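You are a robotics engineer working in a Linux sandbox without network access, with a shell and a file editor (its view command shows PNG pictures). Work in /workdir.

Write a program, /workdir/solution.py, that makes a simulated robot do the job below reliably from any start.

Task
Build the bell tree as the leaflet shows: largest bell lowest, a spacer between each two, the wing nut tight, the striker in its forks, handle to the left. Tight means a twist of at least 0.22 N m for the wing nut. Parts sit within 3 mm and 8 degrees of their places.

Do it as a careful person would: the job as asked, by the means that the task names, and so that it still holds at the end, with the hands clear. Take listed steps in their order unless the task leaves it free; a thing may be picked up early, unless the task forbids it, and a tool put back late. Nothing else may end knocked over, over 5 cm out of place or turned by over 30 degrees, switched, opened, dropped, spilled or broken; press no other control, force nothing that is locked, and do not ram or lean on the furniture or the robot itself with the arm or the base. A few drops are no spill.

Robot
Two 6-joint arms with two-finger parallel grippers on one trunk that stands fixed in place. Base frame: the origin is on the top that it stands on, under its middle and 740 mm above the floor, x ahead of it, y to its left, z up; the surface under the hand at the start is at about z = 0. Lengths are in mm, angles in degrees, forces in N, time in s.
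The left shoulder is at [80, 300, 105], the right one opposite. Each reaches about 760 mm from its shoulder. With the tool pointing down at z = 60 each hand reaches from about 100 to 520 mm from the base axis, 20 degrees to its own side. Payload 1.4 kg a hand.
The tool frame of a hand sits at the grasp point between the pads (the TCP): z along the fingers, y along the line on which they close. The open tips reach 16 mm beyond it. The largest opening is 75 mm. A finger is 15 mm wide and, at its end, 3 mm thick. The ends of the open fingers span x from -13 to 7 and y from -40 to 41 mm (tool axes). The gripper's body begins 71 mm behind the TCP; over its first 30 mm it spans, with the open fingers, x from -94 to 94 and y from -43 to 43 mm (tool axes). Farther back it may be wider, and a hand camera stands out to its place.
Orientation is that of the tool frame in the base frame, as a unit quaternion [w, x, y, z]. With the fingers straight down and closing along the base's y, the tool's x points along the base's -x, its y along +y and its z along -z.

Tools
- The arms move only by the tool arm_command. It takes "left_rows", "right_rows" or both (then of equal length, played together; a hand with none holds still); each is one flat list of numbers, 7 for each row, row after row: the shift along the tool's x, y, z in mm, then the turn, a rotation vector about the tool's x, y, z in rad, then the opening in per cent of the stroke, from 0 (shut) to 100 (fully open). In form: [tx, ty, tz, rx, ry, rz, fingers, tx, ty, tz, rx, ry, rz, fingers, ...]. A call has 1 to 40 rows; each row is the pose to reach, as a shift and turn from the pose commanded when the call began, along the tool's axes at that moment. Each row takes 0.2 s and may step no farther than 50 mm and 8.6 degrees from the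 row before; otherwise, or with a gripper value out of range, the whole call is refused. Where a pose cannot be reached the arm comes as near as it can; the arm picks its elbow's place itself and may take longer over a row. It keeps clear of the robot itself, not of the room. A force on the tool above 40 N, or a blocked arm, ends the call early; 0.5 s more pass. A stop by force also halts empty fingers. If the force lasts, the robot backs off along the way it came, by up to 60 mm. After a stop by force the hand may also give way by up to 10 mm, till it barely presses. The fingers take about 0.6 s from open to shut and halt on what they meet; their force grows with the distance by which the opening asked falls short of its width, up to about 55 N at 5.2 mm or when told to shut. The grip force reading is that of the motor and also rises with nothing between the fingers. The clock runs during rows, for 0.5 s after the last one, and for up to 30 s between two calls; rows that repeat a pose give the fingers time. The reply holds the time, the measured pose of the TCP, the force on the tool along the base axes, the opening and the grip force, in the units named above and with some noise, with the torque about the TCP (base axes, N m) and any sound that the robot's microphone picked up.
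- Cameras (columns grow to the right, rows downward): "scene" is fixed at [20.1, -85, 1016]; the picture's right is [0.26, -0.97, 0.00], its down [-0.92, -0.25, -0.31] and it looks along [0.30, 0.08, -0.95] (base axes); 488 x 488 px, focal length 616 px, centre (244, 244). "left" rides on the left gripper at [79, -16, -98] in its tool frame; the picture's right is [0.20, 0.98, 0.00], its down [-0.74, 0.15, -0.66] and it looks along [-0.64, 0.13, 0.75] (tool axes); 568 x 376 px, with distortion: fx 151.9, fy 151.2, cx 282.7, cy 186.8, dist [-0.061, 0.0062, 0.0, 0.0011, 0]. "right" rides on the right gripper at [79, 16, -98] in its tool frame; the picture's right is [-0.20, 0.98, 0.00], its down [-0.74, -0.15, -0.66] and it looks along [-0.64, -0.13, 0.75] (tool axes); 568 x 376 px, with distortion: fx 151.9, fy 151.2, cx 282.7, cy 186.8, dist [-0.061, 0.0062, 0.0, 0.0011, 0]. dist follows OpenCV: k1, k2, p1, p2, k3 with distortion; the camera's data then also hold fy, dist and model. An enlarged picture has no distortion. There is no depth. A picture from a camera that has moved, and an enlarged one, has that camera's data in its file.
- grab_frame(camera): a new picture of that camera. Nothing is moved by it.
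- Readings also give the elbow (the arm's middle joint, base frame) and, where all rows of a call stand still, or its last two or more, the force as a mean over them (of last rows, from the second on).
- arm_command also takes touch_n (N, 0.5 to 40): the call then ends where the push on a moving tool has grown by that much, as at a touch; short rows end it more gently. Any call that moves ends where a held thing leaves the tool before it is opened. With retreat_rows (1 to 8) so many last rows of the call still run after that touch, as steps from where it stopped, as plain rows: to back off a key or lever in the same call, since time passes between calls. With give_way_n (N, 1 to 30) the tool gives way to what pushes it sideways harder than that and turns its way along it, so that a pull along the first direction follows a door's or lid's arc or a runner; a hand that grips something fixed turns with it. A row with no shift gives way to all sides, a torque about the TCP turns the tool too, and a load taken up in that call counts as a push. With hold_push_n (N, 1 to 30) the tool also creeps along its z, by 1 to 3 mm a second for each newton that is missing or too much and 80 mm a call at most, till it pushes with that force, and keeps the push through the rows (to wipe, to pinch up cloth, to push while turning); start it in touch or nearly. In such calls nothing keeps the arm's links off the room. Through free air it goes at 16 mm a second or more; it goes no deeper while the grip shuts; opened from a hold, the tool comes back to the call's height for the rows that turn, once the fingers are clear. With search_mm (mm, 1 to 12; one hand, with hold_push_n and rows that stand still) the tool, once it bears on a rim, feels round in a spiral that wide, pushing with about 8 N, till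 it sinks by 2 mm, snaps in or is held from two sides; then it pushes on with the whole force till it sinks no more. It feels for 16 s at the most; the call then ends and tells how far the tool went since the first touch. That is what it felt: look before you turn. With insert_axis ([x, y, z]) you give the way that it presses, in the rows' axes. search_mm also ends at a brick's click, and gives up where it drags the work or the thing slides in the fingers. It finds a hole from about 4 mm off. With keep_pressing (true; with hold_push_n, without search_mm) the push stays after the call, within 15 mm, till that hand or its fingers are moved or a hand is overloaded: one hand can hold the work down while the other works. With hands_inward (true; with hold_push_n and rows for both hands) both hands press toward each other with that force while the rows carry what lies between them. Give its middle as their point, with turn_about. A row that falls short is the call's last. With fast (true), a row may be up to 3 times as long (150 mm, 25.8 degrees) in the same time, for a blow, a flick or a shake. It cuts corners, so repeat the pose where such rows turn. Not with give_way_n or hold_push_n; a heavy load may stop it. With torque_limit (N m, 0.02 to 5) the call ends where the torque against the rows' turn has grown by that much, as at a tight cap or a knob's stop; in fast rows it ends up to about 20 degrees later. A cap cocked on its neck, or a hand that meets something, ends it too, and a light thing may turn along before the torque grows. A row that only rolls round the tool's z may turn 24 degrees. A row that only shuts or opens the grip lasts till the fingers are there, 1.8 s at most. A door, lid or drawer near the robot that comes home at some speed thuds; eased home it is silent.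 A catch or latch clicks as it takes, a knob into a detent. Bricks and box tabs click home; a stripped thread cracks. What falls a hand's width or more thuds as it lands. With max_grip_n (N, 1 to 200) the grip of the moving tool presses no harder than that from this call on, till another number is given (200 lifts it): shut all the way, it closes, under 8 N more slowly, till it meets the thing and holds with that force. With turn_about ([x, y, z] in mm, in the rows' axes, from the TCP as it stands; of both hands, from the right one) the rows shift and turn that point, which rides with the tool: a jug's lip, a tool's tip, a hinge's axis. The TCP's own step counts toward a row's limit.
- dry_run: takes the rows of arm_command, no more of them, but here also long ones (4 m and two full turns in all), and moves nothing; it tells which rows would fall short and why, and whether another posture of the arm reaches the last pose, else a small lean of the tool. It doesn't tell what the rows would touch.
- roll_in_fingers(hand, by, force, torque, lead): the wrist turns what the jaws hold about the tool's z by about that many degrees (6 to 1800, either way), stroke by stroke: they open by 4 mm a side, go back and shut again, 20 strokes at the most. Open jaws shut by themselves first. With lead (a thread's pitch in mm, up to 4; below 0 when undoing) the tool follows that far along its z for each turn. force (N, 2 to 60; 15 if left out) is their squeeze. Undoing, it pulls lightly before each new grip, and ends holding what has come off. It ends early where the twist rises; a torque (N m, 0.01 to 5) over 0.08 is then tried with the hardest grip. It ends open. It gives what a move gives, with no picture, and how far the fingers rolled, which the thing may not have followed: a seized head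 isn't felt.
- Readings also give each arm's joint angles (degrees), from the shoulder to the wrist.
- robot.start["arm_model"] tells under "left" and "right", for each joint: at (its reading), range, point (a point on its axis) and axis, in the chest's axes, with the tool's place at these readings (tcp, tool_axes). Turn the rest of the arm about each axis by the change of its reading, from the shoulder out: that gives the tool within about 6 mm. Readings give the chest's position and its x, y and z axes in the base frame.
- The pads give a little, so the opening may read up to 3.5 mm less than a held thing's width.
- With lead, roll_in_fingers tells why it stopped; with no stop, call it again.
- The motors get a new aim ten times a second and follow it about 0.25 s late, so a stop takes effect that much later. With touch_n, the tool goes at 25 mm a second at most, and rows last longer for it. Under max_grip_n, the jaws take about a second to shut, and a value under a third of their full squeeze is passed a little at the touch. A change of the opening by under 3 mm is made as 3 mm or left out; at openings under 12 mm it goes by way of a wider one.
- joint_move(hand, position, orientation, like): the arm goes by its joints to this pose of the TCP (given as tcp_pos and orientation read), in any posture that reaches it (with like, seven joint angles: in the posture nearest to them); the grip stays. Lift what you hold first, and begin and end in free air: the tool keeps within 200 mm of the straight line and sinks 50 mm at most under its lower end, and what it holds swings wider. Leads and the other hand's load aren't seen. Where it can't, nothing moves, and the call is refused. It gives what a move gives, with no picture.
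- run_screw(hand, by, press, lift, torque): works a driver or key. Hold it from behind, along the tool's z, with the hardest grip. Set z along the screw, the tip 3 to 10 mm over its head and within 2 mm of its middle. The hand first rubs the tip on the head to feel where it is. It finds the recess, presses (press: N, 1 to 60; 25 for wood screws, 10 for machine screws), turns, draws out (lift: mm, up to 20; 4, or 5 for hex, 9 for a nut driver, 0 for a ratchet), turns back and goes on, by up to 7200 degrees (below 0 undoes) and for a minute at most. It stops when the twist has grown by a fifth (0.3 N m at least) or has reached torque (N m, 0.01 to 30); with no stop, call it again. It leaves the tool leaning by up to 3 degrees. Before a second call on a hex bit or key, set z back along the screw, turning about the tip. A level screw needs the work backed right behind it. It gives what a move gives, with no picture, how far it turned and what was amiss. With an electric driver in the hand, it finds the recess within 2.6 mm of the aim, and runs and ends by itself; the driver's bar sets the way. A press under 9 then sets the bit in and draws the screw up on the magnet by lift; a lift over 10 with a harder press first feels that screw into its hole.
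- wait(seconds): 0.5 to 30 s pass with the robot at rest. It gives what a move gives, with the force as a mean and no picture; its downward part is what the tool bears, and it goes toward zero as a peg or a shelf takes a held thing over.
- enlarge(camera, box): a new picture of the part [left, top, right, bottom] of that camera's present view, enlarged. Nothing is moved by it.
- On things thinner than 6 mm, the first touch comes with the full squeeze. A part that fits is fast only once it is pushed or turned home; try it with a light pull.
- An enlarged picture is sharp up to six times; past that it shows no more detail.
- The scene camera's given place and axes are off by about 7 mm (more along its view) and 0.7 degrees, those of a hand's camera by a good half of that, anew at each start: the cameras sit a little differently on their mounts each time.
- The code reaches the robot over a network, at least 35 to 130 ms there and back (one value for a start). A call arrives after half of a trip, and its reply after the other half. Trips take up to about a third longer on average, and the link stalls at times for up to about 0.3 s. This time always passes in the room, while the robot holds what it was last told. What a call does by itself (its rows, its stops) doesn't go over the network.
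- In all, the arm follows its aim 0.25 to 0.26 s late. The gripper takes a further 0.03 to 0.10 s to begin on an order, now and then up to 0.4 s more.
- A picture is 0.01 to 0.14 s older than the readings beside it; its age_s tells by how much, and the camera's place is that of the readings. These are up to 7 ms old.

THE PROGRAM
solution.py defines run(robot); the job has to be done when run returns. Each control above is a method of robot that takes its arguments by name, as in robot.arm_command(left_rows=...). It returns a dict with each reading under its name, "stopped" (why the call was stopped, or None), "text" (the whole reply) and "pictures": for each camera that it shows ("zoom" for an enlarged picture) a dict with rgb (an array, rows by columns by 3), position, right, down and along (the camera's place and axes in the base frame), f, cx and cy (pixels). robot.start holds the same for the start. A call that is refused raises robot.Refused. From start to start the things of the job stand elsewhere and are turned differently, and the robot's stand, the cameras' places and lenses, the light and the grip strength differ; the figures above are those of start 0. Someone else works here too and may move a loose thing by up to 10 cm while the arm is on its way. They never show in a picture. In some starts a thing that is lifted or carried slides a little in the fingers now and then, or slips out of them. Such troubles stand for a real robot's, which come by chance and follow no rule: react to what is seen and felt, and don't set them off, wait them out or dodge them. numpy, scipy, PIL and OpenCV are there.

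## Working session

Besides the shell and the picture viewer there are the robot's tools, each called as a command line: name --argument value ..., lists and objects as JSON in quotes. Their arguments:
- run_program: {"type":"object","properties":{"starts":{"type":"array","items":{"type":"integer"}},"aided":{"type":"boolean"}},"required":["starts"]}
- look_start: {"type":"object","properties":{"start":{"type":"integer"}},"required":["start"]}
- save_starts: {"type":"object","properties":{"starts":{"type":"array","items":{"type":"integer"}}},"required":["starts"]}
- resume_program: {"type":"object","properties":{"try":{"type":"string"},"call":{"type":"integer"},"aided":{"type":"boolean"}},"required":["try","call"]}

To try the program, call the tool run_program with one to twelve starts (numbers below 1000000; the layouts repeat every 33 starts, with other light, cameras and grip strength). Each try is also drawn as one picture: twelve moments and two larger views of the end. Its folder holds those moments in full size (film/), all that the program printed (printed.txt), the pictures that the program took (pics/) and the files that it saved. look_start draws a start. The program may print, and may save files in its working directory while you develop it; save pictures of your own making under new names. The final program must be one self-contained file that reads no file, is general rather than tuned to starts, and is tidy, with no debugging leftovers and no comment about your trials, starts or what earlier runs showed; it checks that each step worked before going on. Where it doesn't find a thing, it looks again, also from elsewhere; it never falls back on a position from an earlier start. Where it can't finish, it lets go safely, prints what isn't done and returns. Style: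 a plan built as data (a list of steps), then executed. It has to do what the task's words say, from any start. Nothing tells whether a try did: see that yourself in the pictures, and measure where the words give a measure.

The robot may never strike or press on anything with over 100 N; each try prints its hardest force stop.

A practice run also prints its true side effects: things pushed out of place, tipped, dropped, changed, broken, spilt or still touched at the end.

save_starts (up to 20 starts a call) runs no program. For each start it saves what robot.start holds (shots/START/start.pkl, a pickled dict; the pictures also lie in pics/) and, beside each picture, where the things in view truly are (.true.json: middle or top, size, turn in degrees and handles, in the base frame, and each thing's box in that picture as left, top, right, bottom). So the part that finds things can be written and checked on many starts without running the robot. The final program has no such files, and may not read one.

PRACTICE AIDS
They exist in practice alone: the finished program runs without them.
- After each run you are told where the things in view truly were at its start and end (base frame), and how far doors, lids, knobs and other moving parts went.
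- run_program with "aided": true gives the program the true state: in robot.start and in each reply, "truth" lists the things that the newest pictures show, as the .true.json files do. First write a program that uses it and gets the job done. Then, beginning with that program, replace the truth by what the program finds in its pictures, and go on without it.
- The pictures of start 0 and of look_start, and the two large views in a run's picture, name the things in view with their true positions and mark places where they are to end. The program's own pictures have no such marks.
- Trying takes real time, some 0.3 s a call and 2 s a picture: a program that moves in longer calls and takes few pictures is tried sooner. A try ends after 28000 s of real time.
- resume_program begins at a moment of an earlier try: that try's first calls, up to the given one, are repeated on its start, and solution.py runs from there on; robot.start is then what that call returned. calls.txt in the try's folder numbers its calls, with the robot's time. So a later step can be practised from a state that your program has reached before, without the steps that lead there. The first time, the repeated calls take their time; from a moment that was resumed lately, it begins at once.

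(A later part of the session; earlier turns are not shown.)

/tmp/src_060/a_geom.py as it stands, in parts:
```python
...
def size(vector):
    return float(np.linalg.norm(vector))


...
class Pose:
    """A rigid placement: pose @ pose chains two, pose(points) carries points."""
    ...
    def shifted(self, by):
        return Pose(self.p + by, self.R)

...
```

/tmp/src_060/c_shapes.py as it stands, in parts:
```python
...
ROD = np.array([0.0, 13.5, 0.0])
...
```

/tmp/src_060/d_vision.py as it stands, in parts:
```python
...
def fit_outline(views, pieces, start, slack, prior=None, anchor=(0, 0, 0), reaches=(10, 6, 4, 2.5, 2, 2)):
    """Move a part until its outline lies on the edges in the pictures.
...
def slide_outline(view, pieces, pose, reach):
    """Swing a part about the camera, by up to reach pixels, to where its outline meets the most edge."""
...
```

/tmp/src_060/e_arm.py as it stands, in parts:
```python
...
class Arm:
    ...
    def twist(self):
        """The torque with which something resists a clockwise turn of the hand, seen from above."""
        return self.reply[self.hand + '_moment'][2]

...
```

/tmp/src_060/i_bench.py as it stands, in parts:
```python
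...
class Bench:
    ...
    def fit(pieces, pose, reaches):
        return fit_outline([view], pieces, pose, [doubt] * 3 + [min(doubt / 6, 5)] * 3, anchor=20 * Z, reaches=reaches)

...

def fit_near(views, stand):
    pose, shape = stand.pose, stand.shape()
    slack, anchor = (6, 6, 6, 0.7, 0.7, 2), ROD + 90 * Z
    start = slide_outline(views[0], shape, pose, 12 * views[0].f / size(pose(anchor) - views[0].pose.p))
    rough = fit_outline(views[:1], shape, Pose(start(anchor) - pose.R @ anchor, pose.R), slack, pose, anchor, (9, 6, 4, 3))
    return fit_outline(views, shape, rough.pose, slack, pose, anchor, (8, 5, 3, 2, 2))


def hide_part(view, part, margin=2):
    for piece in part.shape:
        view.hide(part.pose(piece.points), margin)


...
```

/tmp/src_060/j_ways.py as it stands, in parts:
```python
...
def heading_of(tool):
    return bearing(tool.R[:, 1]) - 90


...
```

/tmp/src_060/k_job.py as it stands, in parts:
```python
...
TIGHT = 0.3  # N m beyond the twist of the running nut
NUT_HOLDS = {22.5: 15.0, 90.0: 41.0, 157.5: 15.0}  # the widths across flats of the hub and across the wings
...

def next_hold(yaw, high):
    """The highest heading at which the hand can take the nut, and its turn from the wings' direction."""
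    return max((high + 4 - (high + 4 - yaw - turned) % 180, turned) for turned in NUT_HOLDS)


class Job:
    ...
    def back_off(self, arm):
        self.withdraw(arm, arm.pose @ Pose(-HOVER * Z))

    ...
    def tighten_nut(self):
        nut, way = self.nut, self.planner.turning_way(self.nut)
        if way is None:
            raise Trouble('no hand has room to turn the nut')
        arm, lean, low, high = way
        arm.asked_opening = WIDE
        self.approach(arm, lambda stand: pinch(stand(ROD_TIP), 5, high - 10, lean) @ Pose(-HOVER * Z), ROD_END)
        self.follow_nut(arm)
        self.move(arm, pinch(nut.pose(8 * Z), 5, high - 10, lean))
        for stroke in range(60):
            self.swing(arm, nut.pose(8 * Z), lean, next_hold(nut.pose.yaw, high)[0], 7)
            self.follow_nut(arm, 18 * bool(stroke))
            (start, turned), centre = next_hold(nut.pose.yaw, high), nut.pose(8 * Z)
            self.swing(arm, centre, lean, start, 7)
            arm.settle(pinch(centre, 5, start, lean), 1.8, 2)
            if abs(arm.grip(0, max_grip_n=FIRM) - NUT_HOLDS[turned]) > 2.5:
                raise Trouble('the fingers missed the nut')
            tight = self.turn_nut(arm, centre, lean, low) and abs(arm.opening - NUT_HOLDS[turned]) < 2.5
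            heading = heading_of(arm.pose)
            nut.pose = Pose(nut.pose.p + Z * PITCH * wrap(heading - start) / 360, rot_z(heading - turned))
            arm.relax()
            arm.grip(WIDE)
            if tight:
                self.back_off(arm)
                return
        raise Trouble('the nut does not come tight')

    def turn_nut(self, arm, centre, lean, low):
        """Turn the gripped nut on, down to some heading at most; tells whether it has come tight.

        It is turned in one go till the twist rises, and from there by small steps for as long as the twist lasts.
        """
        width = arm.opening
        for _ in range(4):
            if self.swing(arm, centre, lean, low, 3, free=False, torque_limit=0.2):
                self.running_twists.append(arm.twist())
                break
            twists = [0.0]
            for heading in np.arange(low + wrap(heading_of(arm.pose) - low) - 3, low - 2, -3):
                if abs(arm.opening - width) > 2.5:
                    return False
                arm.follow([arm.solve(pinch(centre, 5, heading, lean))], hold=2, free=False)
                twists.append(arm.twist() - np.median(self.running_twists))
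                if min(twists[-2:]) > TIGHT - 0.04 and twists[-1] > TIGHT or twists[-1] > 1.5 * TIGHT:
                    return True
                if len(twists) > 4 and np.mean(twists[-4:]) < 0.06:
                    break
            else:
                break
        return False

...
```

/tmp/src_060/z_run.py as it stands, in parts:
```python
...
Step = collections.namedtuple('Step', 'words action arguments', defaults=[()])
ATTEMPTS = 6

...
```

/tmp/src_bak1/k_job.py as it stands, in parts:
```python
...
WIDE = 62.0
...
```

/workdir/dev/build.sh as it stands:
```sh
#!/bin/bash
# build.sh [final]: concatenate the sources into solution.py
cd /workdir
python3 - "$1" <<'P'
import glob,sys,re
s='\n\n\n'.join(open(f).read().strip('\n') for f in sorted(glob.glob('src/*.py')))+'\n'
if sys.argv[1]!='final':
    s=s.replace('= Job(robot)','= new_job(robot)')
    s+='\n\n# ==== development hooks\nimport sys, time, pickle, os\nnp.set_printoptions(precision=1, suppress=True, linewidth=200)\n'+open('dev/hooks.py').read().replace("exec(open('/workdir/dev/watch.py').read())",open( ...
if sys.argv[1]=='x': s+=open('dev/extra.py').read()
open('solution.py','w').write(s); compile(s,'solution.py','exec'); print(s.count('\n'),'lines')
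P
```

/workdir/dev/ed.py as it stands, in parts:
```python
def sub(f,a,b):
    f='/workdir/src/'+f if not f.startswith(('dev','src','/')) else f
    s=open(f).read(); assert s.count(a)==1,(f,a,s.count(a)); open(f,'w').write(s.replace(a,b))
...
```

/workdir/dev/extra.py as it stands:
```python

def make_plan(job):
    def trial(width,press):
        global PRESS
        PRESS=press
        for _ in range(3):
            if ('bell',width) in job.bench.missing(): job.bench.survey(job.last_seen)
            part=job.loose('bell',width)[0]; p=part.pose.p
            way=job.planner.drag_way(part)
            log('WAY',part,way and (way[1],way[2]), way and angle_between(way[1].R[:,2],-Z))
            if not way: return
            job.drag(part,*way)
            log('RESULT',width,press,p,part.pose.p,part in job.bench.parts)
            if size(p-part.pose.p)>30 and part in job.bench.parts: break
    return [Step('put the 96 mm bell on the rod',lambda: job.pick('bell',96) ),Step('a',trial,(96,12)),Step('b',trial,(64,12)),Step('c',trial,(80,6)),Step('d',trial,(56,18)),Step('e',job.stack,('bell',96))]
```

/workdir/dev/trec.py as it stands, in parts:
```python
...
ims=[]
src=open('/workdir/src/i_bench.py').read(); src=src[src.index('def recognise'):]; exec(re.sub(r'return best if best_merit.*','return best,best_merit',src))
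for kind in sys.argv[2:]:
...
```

```bash
cd /workdir; grep -n "turn_nut\|twist\|Could not\|grip" runs/060_start266/log.txt | sed -n 1,400p | tail -90 | cut -c1-200; cat dev/watch.py | head -80
```

```text
576:714 1037s  twist 0.08 h -44.5 op 40.90
578:715 1041s  twist 0.09 h -93.3 op 40.90
579:715 1041s turn_nut -> False  
585:725 1056s > turn_nut left [296.2 115.1 180.5] 50 -93.56
587:726 1066s  twist 0.12 h -93.0 op 14.80
588:726 1066s turn_nut -> False  
594:734 1077s > turn_nut left [297.1 114.7 179.6] 50 -93.56
596:735 1084s  twist 0.07 h -93.3 op 40.90
597:735 1084s turn_nut -> False  
603:744 1099s > turn_nut left [296.3 114.7 179.6] 50 -93.56
605:745 1108s  twist 0.08 h -92.4 op 14.80
606:745 1108s turn_nut -> False  
612:754 1120s > turn_nut left [296.5 114.5 178.9] 50 -93.56
614:755 1127s  twist 0.10 h -93.1 op 40.90
615:755 1127s turn_nut -> False  
621:765 1142s > turn_nut left [296.2 115.1 179.3] 50 -93.56
624:768 1152s  twist 0.08 h -49.7 op 14.80
625:769 1153s  twist 0.08 h -53.1 op 14.80
626:770 1154s  twist 0.08 h -56.3 op 14.80
627:771 1156s  twist 0.07 h -59.2 op 14.80
629:772 1159s  twist 0.06 h -92.6 op 14.80
630:772 1159s turn_nut -> False  
636:782 1172s > turn_nut left [296.9 114.7 178.1] 50 -93.56
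638:783 1180s  twist 0.05 h -93.3 op 40.90
639:783 1180s turn_nut -> False  
645:793 1196s > turn_nut left [296.4 114.7 178.1] 50 -93.56
648:796 1206s  twist 0.06 h -55.2 op 14.80
649:797 1207s  twist 0.10 h -58.1 op 14.80
650:798 1208s  twist 0.10 h -61.4 op 14.80
651:799 1210s  twist 0.10 h -64.0 op 14.80
653:800 1213s  twist 0.04 h -92.8 op 14.80
654:800 1213s turn_nut -> False  
660:809 1224s > turn_nut left [297.2 114.7 177.5] 50 -93.56
662:810 1231s  twist 0.09 h -93.3 op 40.90
663:810 1231s turn_nut -> False  
669:818 1244s > turn_nut left [296.1 115.1 177.4] 50 -93.56
671:819 1254s  twist 0.11 h -92.4 op 14.80
672:819 1254s turn_nut -> False  
678:829 1268s > turn_nut left [296.9 114.2 175.9] 50 -93.56
680:830 1273s  twist 0.09 h -92.9 op 40.90
681:830 1273s turn_nut -> False  
687:838 1287s > turn_nut left [295.9 114.8 177.4] 50 -93.56
690:841 1294s  twist 0.07 h -19.9 op 14.80
691:842 1295s  twist 0.13 h -23.1 op 14.80
692:843 1296s  twist 0.07 h -26.1 op 14.80
693:844 1298s  twist 0.07 h -29.3 op 14.80
695:845 1304s  twist 0.11 h -92.3 op 14.80
696:845 1304s turn_nut -> False  
702:855 1317s > turn_nut left [297.3 115.  177. ] 50 -93.56
704:856 1323s  twist 0.06 h -92.9 op 40.90
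705:856 1323s turn_nut -> False  
711:864 1337s > turn_nut left [296.2 115.1 176.6] 50 -93.56
713:865 1346s  twist 0.07 h -92.6 op 14.80
714:865 1346s turn_nut -> False  
720:874 1358s > turn_nut left [297.4 114.3 175.9] 50 -93.56
722:875 1365s  twist 0.10 h -93.2 op 40.90
723:875 1365s turn_nut -> False  
729:883 1378s > turn_nut left [296.2 115.1 175.9] 50 -93.56
731:884 1387s  twist 0.09 h -92.3 op 14.80
732:884 1387s turn_nut -> False  
738:892 1398s > turn_nut left [296.5 114.4 175.5] 50 -93.56
741:895 1408s  twist 0.09 h -91.5 op 40.90
742:896 1410s  twist 0.07 h -94.8 op 40.90
743:896 1410s turn_nut -> False  
749:904 1423s > turn_nut left [296.  114.5 175.9] 50 -93.56
751:905 1435s  twist 0.05 h -92.5 op 14.80
752:905 1435s turn_nut -> False  
758:913 1446s > turn_nut left [297.5 115.1 174.6] 50 -93.56
760:914 1452s  twist 0.16 h -93.1 op 40.90
761:914 1452s turn_nut -> False  
767:922 1466s > turn_nut left [295.9 114.9 174.8] 50 -93.56
769:923 1477s  twist 0.55 h -92.4 op 14.80
770:923 1477s turn_nut -> False  
778:934 1493s > turn_nut left [297.1 114.7 173.6] 50 -93.56
782:935 1498s turn_nut -> False  
790:947 1513s > turn_nut left [299.1 115.7 175.3] 50 -93.56
794:948 1517s turn_nut -> False  
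802:960 1532s > turn_nut left [298.7 116.2 175.3] 50 -93.56
805:961 1536s turn_nut -> False  
813:973 1551s > turn_nut left [299.  115.5 176. ] 50 -93.56
817:974 1556s turn_nut -> False  
825:986 1570s > turn_nut left [298.2 116.1 175.3] 50 -93.56
829:987 1574s turn_nut -> False  
837:999 1588s > turn_nut left [298.3 116.3 175.2] 50 -93.56
841:1000 1592s turn_nut -> False  
849:1013 1607s > turn_nut left [298.7 115.9 175.3] 50 -93.56
853:1014 1612s turn_nut -> False  
861:1027 1625s > turn_nut left [298.2 116.8 175.3] 50 -93.56
864:1030 1632s  twist 0.54 h -91.4 op 15.10
865:1030 1632s turn_nut -> True  
for n in ('fit_stand','inspect','sight_held'): watch(Bench,n,args=False)
for n in ('calibrate','find_stand','scan'): watch(Bench,n,True)
watch(Bench,'sight_near',args=False)
watch(Arm,'find_fingertips'); watch(None,'guess_leaflet',args=False); watch(None,'guess_stand')
for n in ('take','put_down','drag','enter','find_again','recover','turn_nut'): watch(Job,n,True)
for n in ('confirm','follow_nut'): watch(Job,n)
watch(Bench,'sight_fitted',args=False); watch(Planner,'turning_way',args=False)
Grasp.__str__=lambda g:'%s lean %d turned %d bank %d short %d at %s'%(g.arm.hand,g.lean,g.turned,g.bank,g.short,g.point)
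_survey=Bench.survey
def survey(s,*a,**k):
    r=_survey(s,*a,**k); log('SURVEY',len(r),'missing',s.missing(),'stand',s.stand.pose)
    for i,v in enumerate(r): cv2.imwrite('d%04d_over%d.jpg'%(P.n,i),draw(v,[],Pose()))
    return r
Bench.survey=survey
def pv(v): return dict(rgb=v.rgb.astype(np.uint8),p=v.pose.p,R=v.pose.R,f=v.f,c=v.centre,hidden=v.hidden)
def pp(p): return (p.kind,p.width,p.pose.p,p.pose.R)
_recognise=recognise
def recognise(view,guesses,reach):
    r=_recognise(view,guesses,reach)
    pickle.dump(dict(view=pv(view),guesses=[pp(g) for g in guesses],reach=reach,out=r and pp(r)),open('rec%04d.pkl'%P.n,'wb')); return r
_refit=refit_closely
def refit_closely(view,part,slack,anchor):
    f=_refit(view,part,slack,anchor)
    log('refit',part.kind,'moved',f.pose(anchor)-part.pose(anchor),'turn',turn_of(f.pose.R@part.pose.R.T),'%.2f/%d'%(f.support,f.count))
    pickle.dump(dict(view=pv(view),part=pp(part),slack=slack,anchor=anchor),open('refit%04d.pkl'%P.n,'wb')); return f
_near=Bench.sight_near
def near(s,arm,points):
    r=_near(s,arm,points)
    if r and arm.part: log(' seat',rot_z(r.yaw-heading_of(arm.pose))@seat_at(r,arm))
    return r
Bench.sight_near=near
_fit_near=fit_near
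NEAR=[None]
def fit_near(views,stand):
    f=_fit_near(views,stand); NEAR[0]=dict(views=[pv(v) for v in views],stand=(stand.pose.p,stand.pose.R),stack=[(p.kind,p.width) for p in stand.stack],out=(f.pose.p,f.pose.R),name='near%04d.pkl'%P.n)
    pickle.dump(NEAR[0],open(NEAR[0]['name'],'wb')); return f
_fit_far=fit_far
def fit_far(view,stand,guesses,doubt):
    f=_fit_far(view,stand,guesses,doubt)
    pickle.dump(dict(view=pv(view),stack=[(p.kind,p.width) for p in stand.stack],guesses=[(g.p,g.R) for g in guesses],doubt=doubt,out=(f.pose.p,f.pose.R),support=f.support),open('far%04d.pkl'%P.n,'wb')); return f
_adjust=adjust
def adjust(sightings):
    r=_adjust(sightings); log('adjust',len(sightings),'misfit %.1f'%r[2],r[1]); return r
_move=Job.move
def move(s,arm,goal,**k):
    _move(s,arm,goal,**k); log('move z%.0f'%goal(TIP)[2],'off',rot_z(-heading_of(goal))@(arm.pose(TIP)-goal(TIP)),'%.1f deg'%size(turn_of(arm.pose.R@goal.R.T)),'op',arm.opening,*(['seat',s.bench.stand.pose.inverse()(arm.load().pose(arm.part.seat*Z))-ROD] if arm.part and not k.get('free',1) else []),'F',np.array(arm.reply[arm.hand+'_ft_force']))
Job.move=move
_swing=Job.swing
def jswing(s,arm,centre,lean,end,step,**k):
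    r=_swing(s,arm,centre,lean,end,step,**k)
    log('swing to %.0f at %.0f'%(end,heading_of(arm.pose)),r,'Mz',arm.twist(),'op',arm.opening,'F',np.array(arm.reply[arm.hand+'_ft_force']),'nut',s.nut.pose); return r
Job.swing=jswing
_twist=Arm.twist
def twist(s):
    if sys._getframe(1).f_code.co_name!='jswing': log('twist',_twist(s),'h %.1f'%heading_of(s.pose),'op',s.opening)
    return _twist(s)
Arm.twist=twist
_feel=Job.feel_tip
def feel_tip(s,arm,stand,heading,aside):
    n=P.n; r=_feel(s,arm,stand,heading,aside)
    log('FEEL',arm.part.kind,arm,'h%.0f lean %d'%(heading,arm.grasp.lean),aside,'->',rot_z(r[0].yaw-heading)@seat_at(r[0],arm),'calls',P.n-n); return r
Job.feel_tip=feel_tip
watch(Job,'wobble',args=False); watch(Job,'striker_miss'); watch(Planner,'sliding_way',args=False)
class Pk(pickle.Pickler):
    def persistent_id(s,o):
        if o is P: return 'P'
        if isinstance(o,type) and globals().get(o.__name__) is o: return o.__name__
class Un(pickle.Unpickler):
    def persistent_load(s,i): return globals()[i]
_carry=carry_out
def carry_out(job,step):
    if SKIP:
        if step.words!=SKIP[0]: return True
        SKIP.clear()
    log('STEP',step.words)
    with open('snap%04d.pkl'%P.n,'wb') as f: Pk(f).dump((step.words,P.n,job))
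    def action(*a):
        try: step.action(*a)
        except (Trouble,P.Refused) as e: log('FAILED',e); raise
        except Exception:
```

```bash
cd /workdir; cat src/e_arm.py; grep -n "def turning_way" -A32 src/j_ways.py
```

```text
# ---------------------------------------------------------------- one arm: readings, moves and its camera

STROKE = 75.0
PLAY = np.array([0.4, 0.8, 0.9, 0.8, 0.6, 0.65])
ERROR_SIZES = np.array([2, 2, 2, 3, 3, 3, 20, 20, 20, 1, 1, 2, 1.5, 2.5])


class Trouble(Exception):
    """A step did not come off."""


def numbers(values):
    return [float(v) for v in np.ravel(values)]


def true_pose(hand, q, errors):
    """Where the fingers are at some readings, given the errors of the joints, the arm's foot and the gripper."""
    return Pose(errors[6:9], turn([*errors[9:11], 0])) @ tool_pose(hand, q + errors[:6]) @ Pose(errors[11:])


def pose_gap(a, b):
    """One length for how far two poses are apart, a degree counting as a millimetre."""
    return size(np.r_[a(TIP) - b(TIP), turn_of(a.R @ b.R.T)])


class Friction:
    """How far each joint rests from its command: a sag, and a play against the way it last moved."""

    def __init__(self):
        self.state = np.c_[np.zeros(6), PLAY]
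        self.spread = np.tile(np.diag([0.3, 0.15]) ** 2, (6, 1, 1))

    def lag(self, way):
        return self.state[:, 0] - way * self.state[:, 1]

    def doubt(self, sag):
        self.spread[:, 0, 0] += sag ** 2

    def learn(self, lag, way, moved):
        self.spread += np.diag([0.08, 0.02]) ** 2
        surprise = np.clip(lag - self.lag(way), -1.0, 1.0)
        for joint in np.flatnonzero(moved):
            h = np.array([1.0, -way[joint]])
            gain = self.spread[joint] @ h / (h @ self.spread[joint] @ h + 0.16 ** 2)
            self.state[joint] += gain * surprise[joint]
            self.spread[joint] -= np.outer(gain, h @ self.spread[joint])
        self.state[:, 1] = np.clip(self.state[:, 1], 0.3 * PLAY, 2 * PLAY)


class Arm:
    def __init__(self, robot, hand):
        self.robot, self.hand = robot, hand
        self.errors = np.zeros(len(ERROR_SIZES))
        self.friction = Friction()
        self.way = np.zeros(6)
        self.sent = None
        self.part = self.held = self.grasp = None
        self.calibrated = self.balked = False
        self.read(robot.start)
        self.asked_opening = STROKE
        self.lens = robot.start['pictures'][hand]
        self.mount = Pose([79.0, -16.0 * SIDE[hand], -97.7], self.reading.R.T @ camera_pose(self.lens).R)

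    def read(self, reply):
        self.reply = reply
        w, x, y, z = reply[self.hand + '_orientation']
        self.reading = Pose(reply[self.hand + '_tcp_pos'], Rotation.from_quat([x, y, z, w]).as_matrix())
        coarse, fine = np.delete(reply[self.hand + '_joint angles'], 2), joints_for(self.hand, self.reading)
        self.q = fine if fine is not None and np.abs(fine - coarse).max() < 1.5 else coarse
        self.opening = reply[self.hand + '_opening']

    @property
    def pose(self):
        return self.place(self.q)

    def place(self, q):
        return true_pose(self.hand, q, self.errors)

    def solve(self, pose):
        """The readings at which the fingers have this pose, or None."""
        foot = Pose(self.errors[6:9], turn([*self.errors[9:11], 0]))
        q = joints_for(self.hand, foot.inverse() @ pose @ Pose(-self.errors[11:]))
        return None if q is None else q - self.errors[:6]

    def within_reach(self, pose):
        """A pose in the clear, drawn a little towards the shoulder if the arm cannot stretch so far."""
        inward = unit(arm_base(self.hand) - pose(WRIST_IN_TOOL))
        nearer = (pose.shifted(by * inward) for by in range(0, 16, 2))
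        return next((pose for pose in nearer if joint_room(self.solve(pose)) > 1.5), pose)

    def line(self, start, end, step=10.0):
        """The joint path of a straight move, or None where it leaves the arm's reach."""
        count = int(np.ceil(max(size(end.p - start.p) / step, size(turn_of(end.R @ start.R.T)) / 6, 1)))
        path = [self.solve(start.towards(end, k / count)) for k in range(1, count + 1)]
        return path if min(map(joint_room, path)) > 0.5 else None

    def rows(self, commands):
        back = tool_pose(self.hand, self.sent).inverse()
        steps = [back @ tool_pose(self.hand, q) for q in commands]
        fingers = np.clip(self.asked_opening / STROKE * 100, 0, 100)
        return numbers([[*step.p, *np.radians(turn_of(step.R)), fingers] for step in steps])

    def refuses(self, pose, other_stays):
        """Whether the arm would stop short of a pose to keep clear of the robot's body, or of an other arm that stays."""
        if self.sent is None:
            self.take_over()
        q = self.solve(pose)
        text = self.robot.dry_run(**{self.hand + '_rows': self.rows([self.q if q is None else q])})['text']
        return other_stays if 'other arm' in text else 'no clear posture' in text or "robot's body" in text

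    def take_over(self):
        """Command the place where the arm stands, so that the rows have a known start."""
        self.sent, self.way = np.clip(self.q, JOINT_LOW, JOINT_HIGH), np.zeros(6)
        pose = tool_pose(self.hand, self.sent)
        x, y, z, w = Rotation.from_matrix(pose.R).as_quat()
        with contextlib.suppress(self.robot.Refused):
            self.read(self.robot.joint_move(hand=self.hand, position=numbers(pose.p), orientation=numbers([w, x, y, z]),
                                            like=numbers(np.insert(self.sent, 2, 0))))

    def divide(self, start, end, pace):
        """Even steps between two joint commands, each short enough for a row."""
        for count in itertools.count(int(np.abs(end - start).max() // 8) + 1):
            steps = np.linspace(start, end, count + 1)
            poses = [tool_pose(self.hand, q) for q in steps]
            if all(size(a.p - b.p) <= pace and size(turn_of(a.R @ b.R.T)) <= 7.5 for a, b in zip(poses, poses[1:])):
                return list(steps[1:])

    def send(self, commands, pace=45.0, hold=1, **options):
        """Play joint commands as rows of at most pace mm."""
        if self.sent is None:
            self.take_over()
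        rows = [self.sent]
        for q in commands:
            rows += self.divide(rows[-1], np.clip(q, JOINT_LOW - 1.5, JOINT_HIGH + 1.5), pace)
        rows = rows[1:] + rows[-1:] * hold
        while rows:
            turns = np.reshape(self.rows(rows[:40]), (-1, 7))[:, 3:6]
            count = 1
            while count < len(turns) and size(turns[count] - turns[count - 1]) < np.radians(8.5):
                count += 1
            self.read(self.robot.arm_command(**{self.hand + '_rows': self.rows(rows[:count])}, **options))
            self.sent, rows = rows[count - 1], rows[count:]
            if self.reply['stopped']:
                self.sent = None
                return False
        self.balked = 'would meet' in self.reply['text']
        if self.balked or 'out of reach' in self.reply['text'] and np.abs(self.q - self.sent).max() > 3:
            self.take_over()
        return True

    def follow(self, path, pace=45.0, hold=1, free=True, **options):
        """Go through joint readings; each command leads its joint by what the friction holds it back."""
        if any(q is None for q in path):
            raise Trouble(f'the {self.hand} arm does not reach so far')
        if self.sent is None:
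            self.take_over()
        begin, turning, commands = self.q, self.q.copy(), [self.sent]
        for q in path:
            moves = (np.abs(q - turning) > 0.12) | ((q - turning) * self.way > 0)
            way = np.where(moves, np.sign(q - turning), self.way)
            lag = self.friction.lag(way)
            if len(commands) == 1:
                commands.append(np.where(way != self.way, begin - self.friction.lag(0.8 * way), self.sent))
            turning, self.way = np.where(moves, q, turning), way
            commands.append(np.where(moves, q - lag, commands[-1]))
        done = self.send(commands[1:], pace, hold, **options)
        if done and free:
            self.friction.doubt(np.abs(self.q - begin).max() / 200)
            self.friction.learn(self.q - self.sent, self.way, (self.q - begin) * self.way > 0.4)
        return done

    def settle(self, goal, within=1.2, tries=6):
        """Nudge the joints till the fingers are at a pose; tells how far they are still off."""
        aim_q = self.solve(goal)
        for _ in range(tries if joint_room(aim_q) > -1 else 0):
            gap = pose_gap(self.pose, goal)
            if gap < within or self.sent is None or self.balked:
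                break
            miss = aim_q - self.q
            effect = np.array([pose_gap(self.place(self.q + step), self.pose) for step in np.diag(miss)])
            moves = effect > 0.3 * min(gap, 2 * within)
            way = np.where(moves, np.sign(miss), self.way)
            slack = self.friction.lag(way) - (self.q - self.sent)
            change = np.where(way != self.way, 0.8 * miss - 0.8 * slack, miss + 0.04 * way)
            self.way, begin = way, self.q
            if self.send([self.sent + np.clip(change, -3, 3) * moves], hold=1):
                self.friction.learn(self.q - self.sent, self.way, (self.q - begin) * self.way > 0.2)
        return pose_gap(self.pose, goal)

    def go(self, goal, pace=30.0, within=None, **options):
        """Move the fingers along a straight line."""
        path = self.line(self.pose, goal, min(pace, 20.0))
        if path is None:
            raise Trouble(f'the {self.hand} arm cannot go straight on')
        if self.follow(path, max(pace, 20.0), **options) and within:
            self.settle(goal, within)
        return self.sent is not None

    def grip(self, opening, **options):
        if self.sent is None:
            self.take_over()
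        self.asked_opening = opening
        self.send([self.sent], hold=2, **options)
        return self.opening

    def relax(self):
        """Stop pressing on what the hand touches."""
        self.way = np.zeros(6)
        self.send([self.q - self.friction.lag(self.way)])

    def twist(self):
        """The torque with which something resists a clockwise turn of the hand, seen from above."""
        return self.reply[self.hand + '_moment'][2]

    def holds(self):
        return self.grasp.width / 2 - 1 < self.opening < self.grasp.width + 4

    def load(self):
        return self.part.at(self.pose @ self.held)

    def rest(self, seconds=0.5):
        self.read(self.robot.wait(seconds=seconds))

    def camera(self):
        return self.pose @ self.mount

    def look(self, points, margin=1.15):
        """An enlarged picture that takes in some points."""
        local = self.camera().inverse()(np.atleast_2d(points))
        flat = np.clip(local[:, :2] / np.maximum(local[:, 2:], 10.0), -2.2, 2.2)
        r2 = np.minimum((flat ** 2).sum(1, keepdims=True), 5.0)
        k1, k2 = self.lens['dist'][:2]
        pixels = flat * (1 + k1 * r2 + k2 * r2 ** 2) * self.lens['f'] + [self.lens['cx'], self.lens['cy']]
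        return self.picture(box_around(pixels, self.lens['rgb'].shape, margin))

    def picture(self, box=None):
        box = box or [0, 0, *self.lens['rgb'].shape[1::-1]]
        return View(self.robot.enlarge(camera=self.hand, box=box)['pictures']['zoom'], self.camera())

    def sight(self, opening):
        """A test for which points, given in the tool's frame, the camera shows past the gripper."""
        view = View({'rgb': np.zeros((200, 300, 3)), 'f': 95, 'cx': 150, 'cy': 100}, self.mount)
        for body in gripper_bodies(opening):
            view.hide(body, 3)
        return lambda points: view.shown(view.project(points)) & (view.depth(points) > 40)

    def find_fingertips(self):
        """Set the camera's place on the hand right by where it sees the open fingertips."""
        pieces = finger_tips(self.opening)
        view = self.look(self.pose([(0, y, z) for y in (-50, 50) for z in (22, -8)]))
        view.pose = self.mount
        fits = []
        for nearer in (0, 8, -8):
            start = slide_outline(view, pieces, Pose(-nearer * self.mount.R[:, 2]), 40)
            fits.append(fit_outline([view], pieces, start, [9, 9, 9, 0.02, 0.02, 0.02], reaches=(12, 8, 5, 3, 2, 2)))
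        best = max(fits, key=lambda fit: fit.count)
        if best.support > 0.8:
            self.mount = self.mount.shifted(-best.pose.p)
        return best.support > 0.8


def box_around(pixels, shape, margin):
    """A box with the picture's proportions, enlarged six times at most."""
    whole = np.array(shape[1::-1], float)
    low, high = np.clip(pixels.min(0), 0, whole), np.clip(pixels.max(0), 0, whole)
    half = whole / 2 * np.clip(((high - low) / whole).max() * margin, 1 / 6, 1)
    middle = np.clip((low + high) / 2, half, whole - half)
    return [int(round(v)) for v in np.r_[middle - half, middle + half]]
276:    def turning_way(self, part):
277-        """The arm, its lean and its range of headings that give the longest strokes at the nut."""
278-        ways, nut = [], self.bench.stand.pose(ROD + Z * (THREAD_FOOT + 8))
279-        for arm, lean in itertools.product(self.bench.workers(), (25, 30, 35, 40, 45, 50)):
280-            space = self.space(arm, WIDE, but=part, rod=False)
281-            arc = longest_run(self.headings(arm, 4), lambda heading: ease(
282-                space, [pinch(nut + Z * rise, 5, heading, lean) for rise in (0, 8)], 8))
283-            if arc:
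284-                ways.append((min(arc[-1] - arc[0], 116) - abs(lean - 30) / 4, (arm, lean, arc[0], arc[-1])))
285-        return best_of(ways)[1]
```

```bash
cd /workdir; cat > /tmp/e61.py <<'E'
import sys; sys.path.insert(0,'dev')
from ed import sub
sub('src/i_bench.py','''def fit_near(views, stand):
    pose, shape = stand.pose, stand.shape()
    slack, anchor = (6, 6, 6, 0.7, 0.7, 2), ROD + 90 * Z
    start = slide_outline(views[0], shape, pose, 12 * views[0].f / size(pose(anchor) - views[0].pose.p))
    rough = fit_outline(views[:1], shape, Pose(start(anchor) - pose.R @ anchor, pose.R), slack, pose, anchor, (9, 6, 4, 3))
    return fit_outline(views, shape, rough.pose, slack, pose, anchor, (8, 5, 3, 2, 2))
''','''def fit_near(views, stand):
    """Fit the stand near its pose, from one beginning after another till most of its outline is found."""
    pose, shape, fits = stand.pose, stand.shape(), []
    slack, anchor = (6, 6, 6, 0.7, 0.7, 2), ROD + 90 * Z
    slid = slide_outline(views[0], shape, pose, 12 * views[0].f / size(pose(anchor) - views[0].pose.p))
    for shift in (slid(anchor) - pose(anchor), 0 * X, 6 * X, -6 * X, 6 * Y, -6 * Y):
        rough = fit_outline(views[:1], shape, pose.shifted(shift), slack, pose, anchor, (9, 6, 4, 3))
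        fits.append(fit_outline(views, shape, rough.pose, slack, pose, anchor, (8, 5, 3, 2, 2)))
        if fits[-1].support > 0.64:
            break
    return max(fits, key=lambda fit: fit.support)
''')
sub('src/k_job.py','''def next_hold(yaw, high):
    """The highest heading at which the hand can take the nut, and its turn from the wings' direction."""
    return max((high + 4 - (high + 4 - yaw - turned) % 180, turned) for turned in NUT_HOLDS)
''','''def next_hold(yaw, low, high, by_hub):
    """The highest heading at which the hand can take the nut, and its turn from the wings' direction.

    With by_hub the wings are taken only if no hold of the hub leaves room for a stroke.
    """
    holds = [(high + 4 - (high + 4 - yaw - turned) % 180, turned) for turned in NUT_HOLDS]
    hubs = [(heading, turned) for heading, turned in holds if by_hub and turned != 90 and heading > low + 15]
    return max(hubs or holds)
''')
sub('src/k_job.py','''        arm, lean, low, high = way
        arm.asked_opening = WIDE
''','''        arm, lean, low, high = way
        arm.asked_opening, slid = WIDE, False
''')
sub('src/k_job.py','lean, next_hold(nut.pose.yaw, high)[0], 7)','lean, next_hold(nut.pose.yaw, low, high, slid)[0], 7)')
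sub('src/k_job.py','(start, turned), centre = next_hold(nut.pose.yaw, high), nut','(start, turned), centre = next_hold(nut.pose.yaw, low, high, slid), nut')
sub('src/k_job.py','''            tight = self.turn_nut(arm, centre, lean, low) and abs(arm.opening - NUT_HOLDS[turned]) < 2.5
            heading = heading_of(arm.pose)
''','''            tight = self.turn_nut(arm, centre, lean, low)
            heading, slid = heading_of(arm.pose), abs(arm.opening - NUT_HOLDS[turned]) > 2.5
''')
sub('src/k_job.py','''            if tight:
                self.back_off(arm)''','''            if tight and not slid:
                self.back_off(arm)''')
sub('src/k_job.py','''                self.running_twists.append(arm.twist())
                break
''','''                self.running_twists.append(arm.twist())
                return arm.twist() - np.median(self.running_twists) > 1.5 * TIGHT
''')
sub('src/z_run.py','ATTEMPTS = 6','ATTEMPTS = 8')
E
python3 /tmp/e61.py; diff -r /tmp/src_060 src; grep -n "^X\|^Y\|X, Y" src/a_geom.py; grep -n "next_hold" -r dev/*.py | head
# how high has the twist been at the end of a full swing, in earlier runs?
for r in 057 058 059 060; do for d in runs/${r}_start*; do [ -f $d/log.txt ] && awk -v d=$d '/ twist /{t=$4; line=$0} /turn_nut -> False/{ if (t>0.25 && line!="") print d, line; line=""}' $d/log.txt; done; done
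```

```text
diff -r /tmp/src_060/i_bench.py src/i_bench.py
365c365,366
<     pose, shape = stand.pose, stand.shape()
---
>     """Fit the stand near its pose, from one beginning after another till most of its outline is found."""
>     pose, shape, fits = stand.pose, stand.shape(), []
367,369c368,374
<     start = slide_outline(views[0], shape, pose, 12 * views[0].f / size(pose(anchor) - views[0].pose.p))
<     rough = fit_outline(views[:1], shape, Pose(start(anchor) - pose.R @ anchor, pose.R), slack, pose, anchor, (9, 6, 4, 3))
<     return fit_outline(views, shape, rough.pose, slack, pose, anchor, (8, 5, 3, 2, 2))
---
>     slid = slide_outline(views[0], shape, pose, 12 * views[0].f / size(pose(anchor) - views[0].pose.p))
>     for shift in (slid(anchor) - pose(anchor), 0 * X, 6 * X, -6 * X, 6 * Y, -6 * Y):
>         rough = fit_outline(views[:1], shape, pose.shifted(shift), slack, pose, anchor, (9, 6, 4, 3))
>         fits.append(fit_outline(views, shape, rough.pose, slack, pose, anchor, (8, 5, 3, 2, 2)))
>         if fits[-1].support > 0.64:
>             break
>     return max(fits, key=lambda fit: fit.support)
diff -r /tmp/src_060/k_job.py src/k_job.py
23,25c23,30
< def next_hold(yaw, high):
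<     """The highest heading at which the hand can take the nut, and its turn from the wings' direction."""
<     return max((high + 4 - (high + 4 - yaw - turned) % 180, turned) for turned in NUT_HOLDS)
---
> def next_hold(yaw, low, high, by_hub):
>     """The highest heading at which the hand can take the nut, and its turn from the wings' direction.
> 
>     With by_hub the wings are taken only if no hold of the hub leaves room for a stroke.
>     """
>     holds = [(high + 4 - (high + 4 - yaw - turned) % 180, turned) for turned in NUT_HOLDS]
>     hubs = [(heading, turned) for heading, turned in holds if by_hub and turned != 90 and heading > low + 15]
>     return max(hubs or holds)
358c363
<         arm.asked_opening = WIDE
---
>         arm.asked_opening, slid = WIDE, False
363c368
<             self.swing(arm, nut.pose(8 * Z), lean, next_hold(nut.pose.yaw, high)[0], 7)
---
>             self.swing(arm, nut.pose(8 * Z), lean, next_hold(nut.pose.yaw, low, high, slid)[0], 7)
365c370
<             (start, turned), centre = next_hold(nut.pose.yaw, high), nut.pose(8 * Z)
---
>             (start, turned), centre = next_hold(nut.pose.yaw, low, high, slid), nut.pose(8 * Z)
370,371c375,376
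<             tight = self.turn_nut(arm, centre, lean, low) and abs(arm.opening - NUT_HOLDS[turned]) < 2.5
<             heading = heading_of(arm.pose)
---
>             tight = self.turn_nut(arm, centre, lean, low)
>             heading, slid = heading_of(arm.pose), abs(arm.opening - NUT_HOLDS[turned]) > 2.5
375c380
<             if tight:
---
>             if tight and not slid:
389c394
<                 break
---
>                 return arm.twist() - np.median(self.running_twists) > 1.5 * TIGHT
diff -r /tmp/src_060/z_run.py src/z_run.py
4c4
< ATTEMPTS = 6
---
> ATTEMPTS = 8
17:X, Y, Z = np.eye(3)
runs/057_start224 1151 1693s  twist 0.79 h -44.5 op 14.80
runs/060_start266 923 1477s  twist 0.55 h -92.4 op 14.80
runs/060_start274 1010 1566s  twist 0.62 h -28.4 op 15.00
runs/060_start293 1329 1845s  twist 0.27 h -26.3 op 40.90
```

```bash
cd /workdir; dev/build.sh final; python3 -m pyflakes solution.py 2>&1 | head; awk 'length>130' solution.py | head; grep -n -i "debug\|trial\|start [0-9]\|pickle\|open(\|truth\|TODO\|earlier" solution.py | head; head -30 solution.py; tail -5 runs/060_start266/calls.txt | cut -c1-300; cp -r src /tmp/src_061
```

```text
2527 lines
python3.13: No module named pyflakes
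import collections
import contextlib
import copy
import itertools

import cv2
import numpy as np
from scipy.optimize import least_squares
from scipy.sparse.csgraph import dijkstra
from scipy.spatial import ConvexHull
from scipy.spatial.transform import Rotation

# Lengths are in mm and angles in degrees.

# ---------------------------------------------------------------- geometry

X, Y, Z = np.eye(3)
DOWN = np.diag([-1.0, 1.0, -1.0])


def cos(angle):
    return np.cos(np.radians(angle))


def sin(angle):
    return np.sin(np.radians(angle))


def rot_x(a):
    return np.array([[1, 0, 0], [0, cos(a), -sin(a)], [0, sin(a), cos(a)]])
1140 1800.6 s arm_command
1141 1800.7 s enlarge
1142 1800.8 s enlarge
1143 1802.8 s enlarge
1144 1806.8 s arm_command
```

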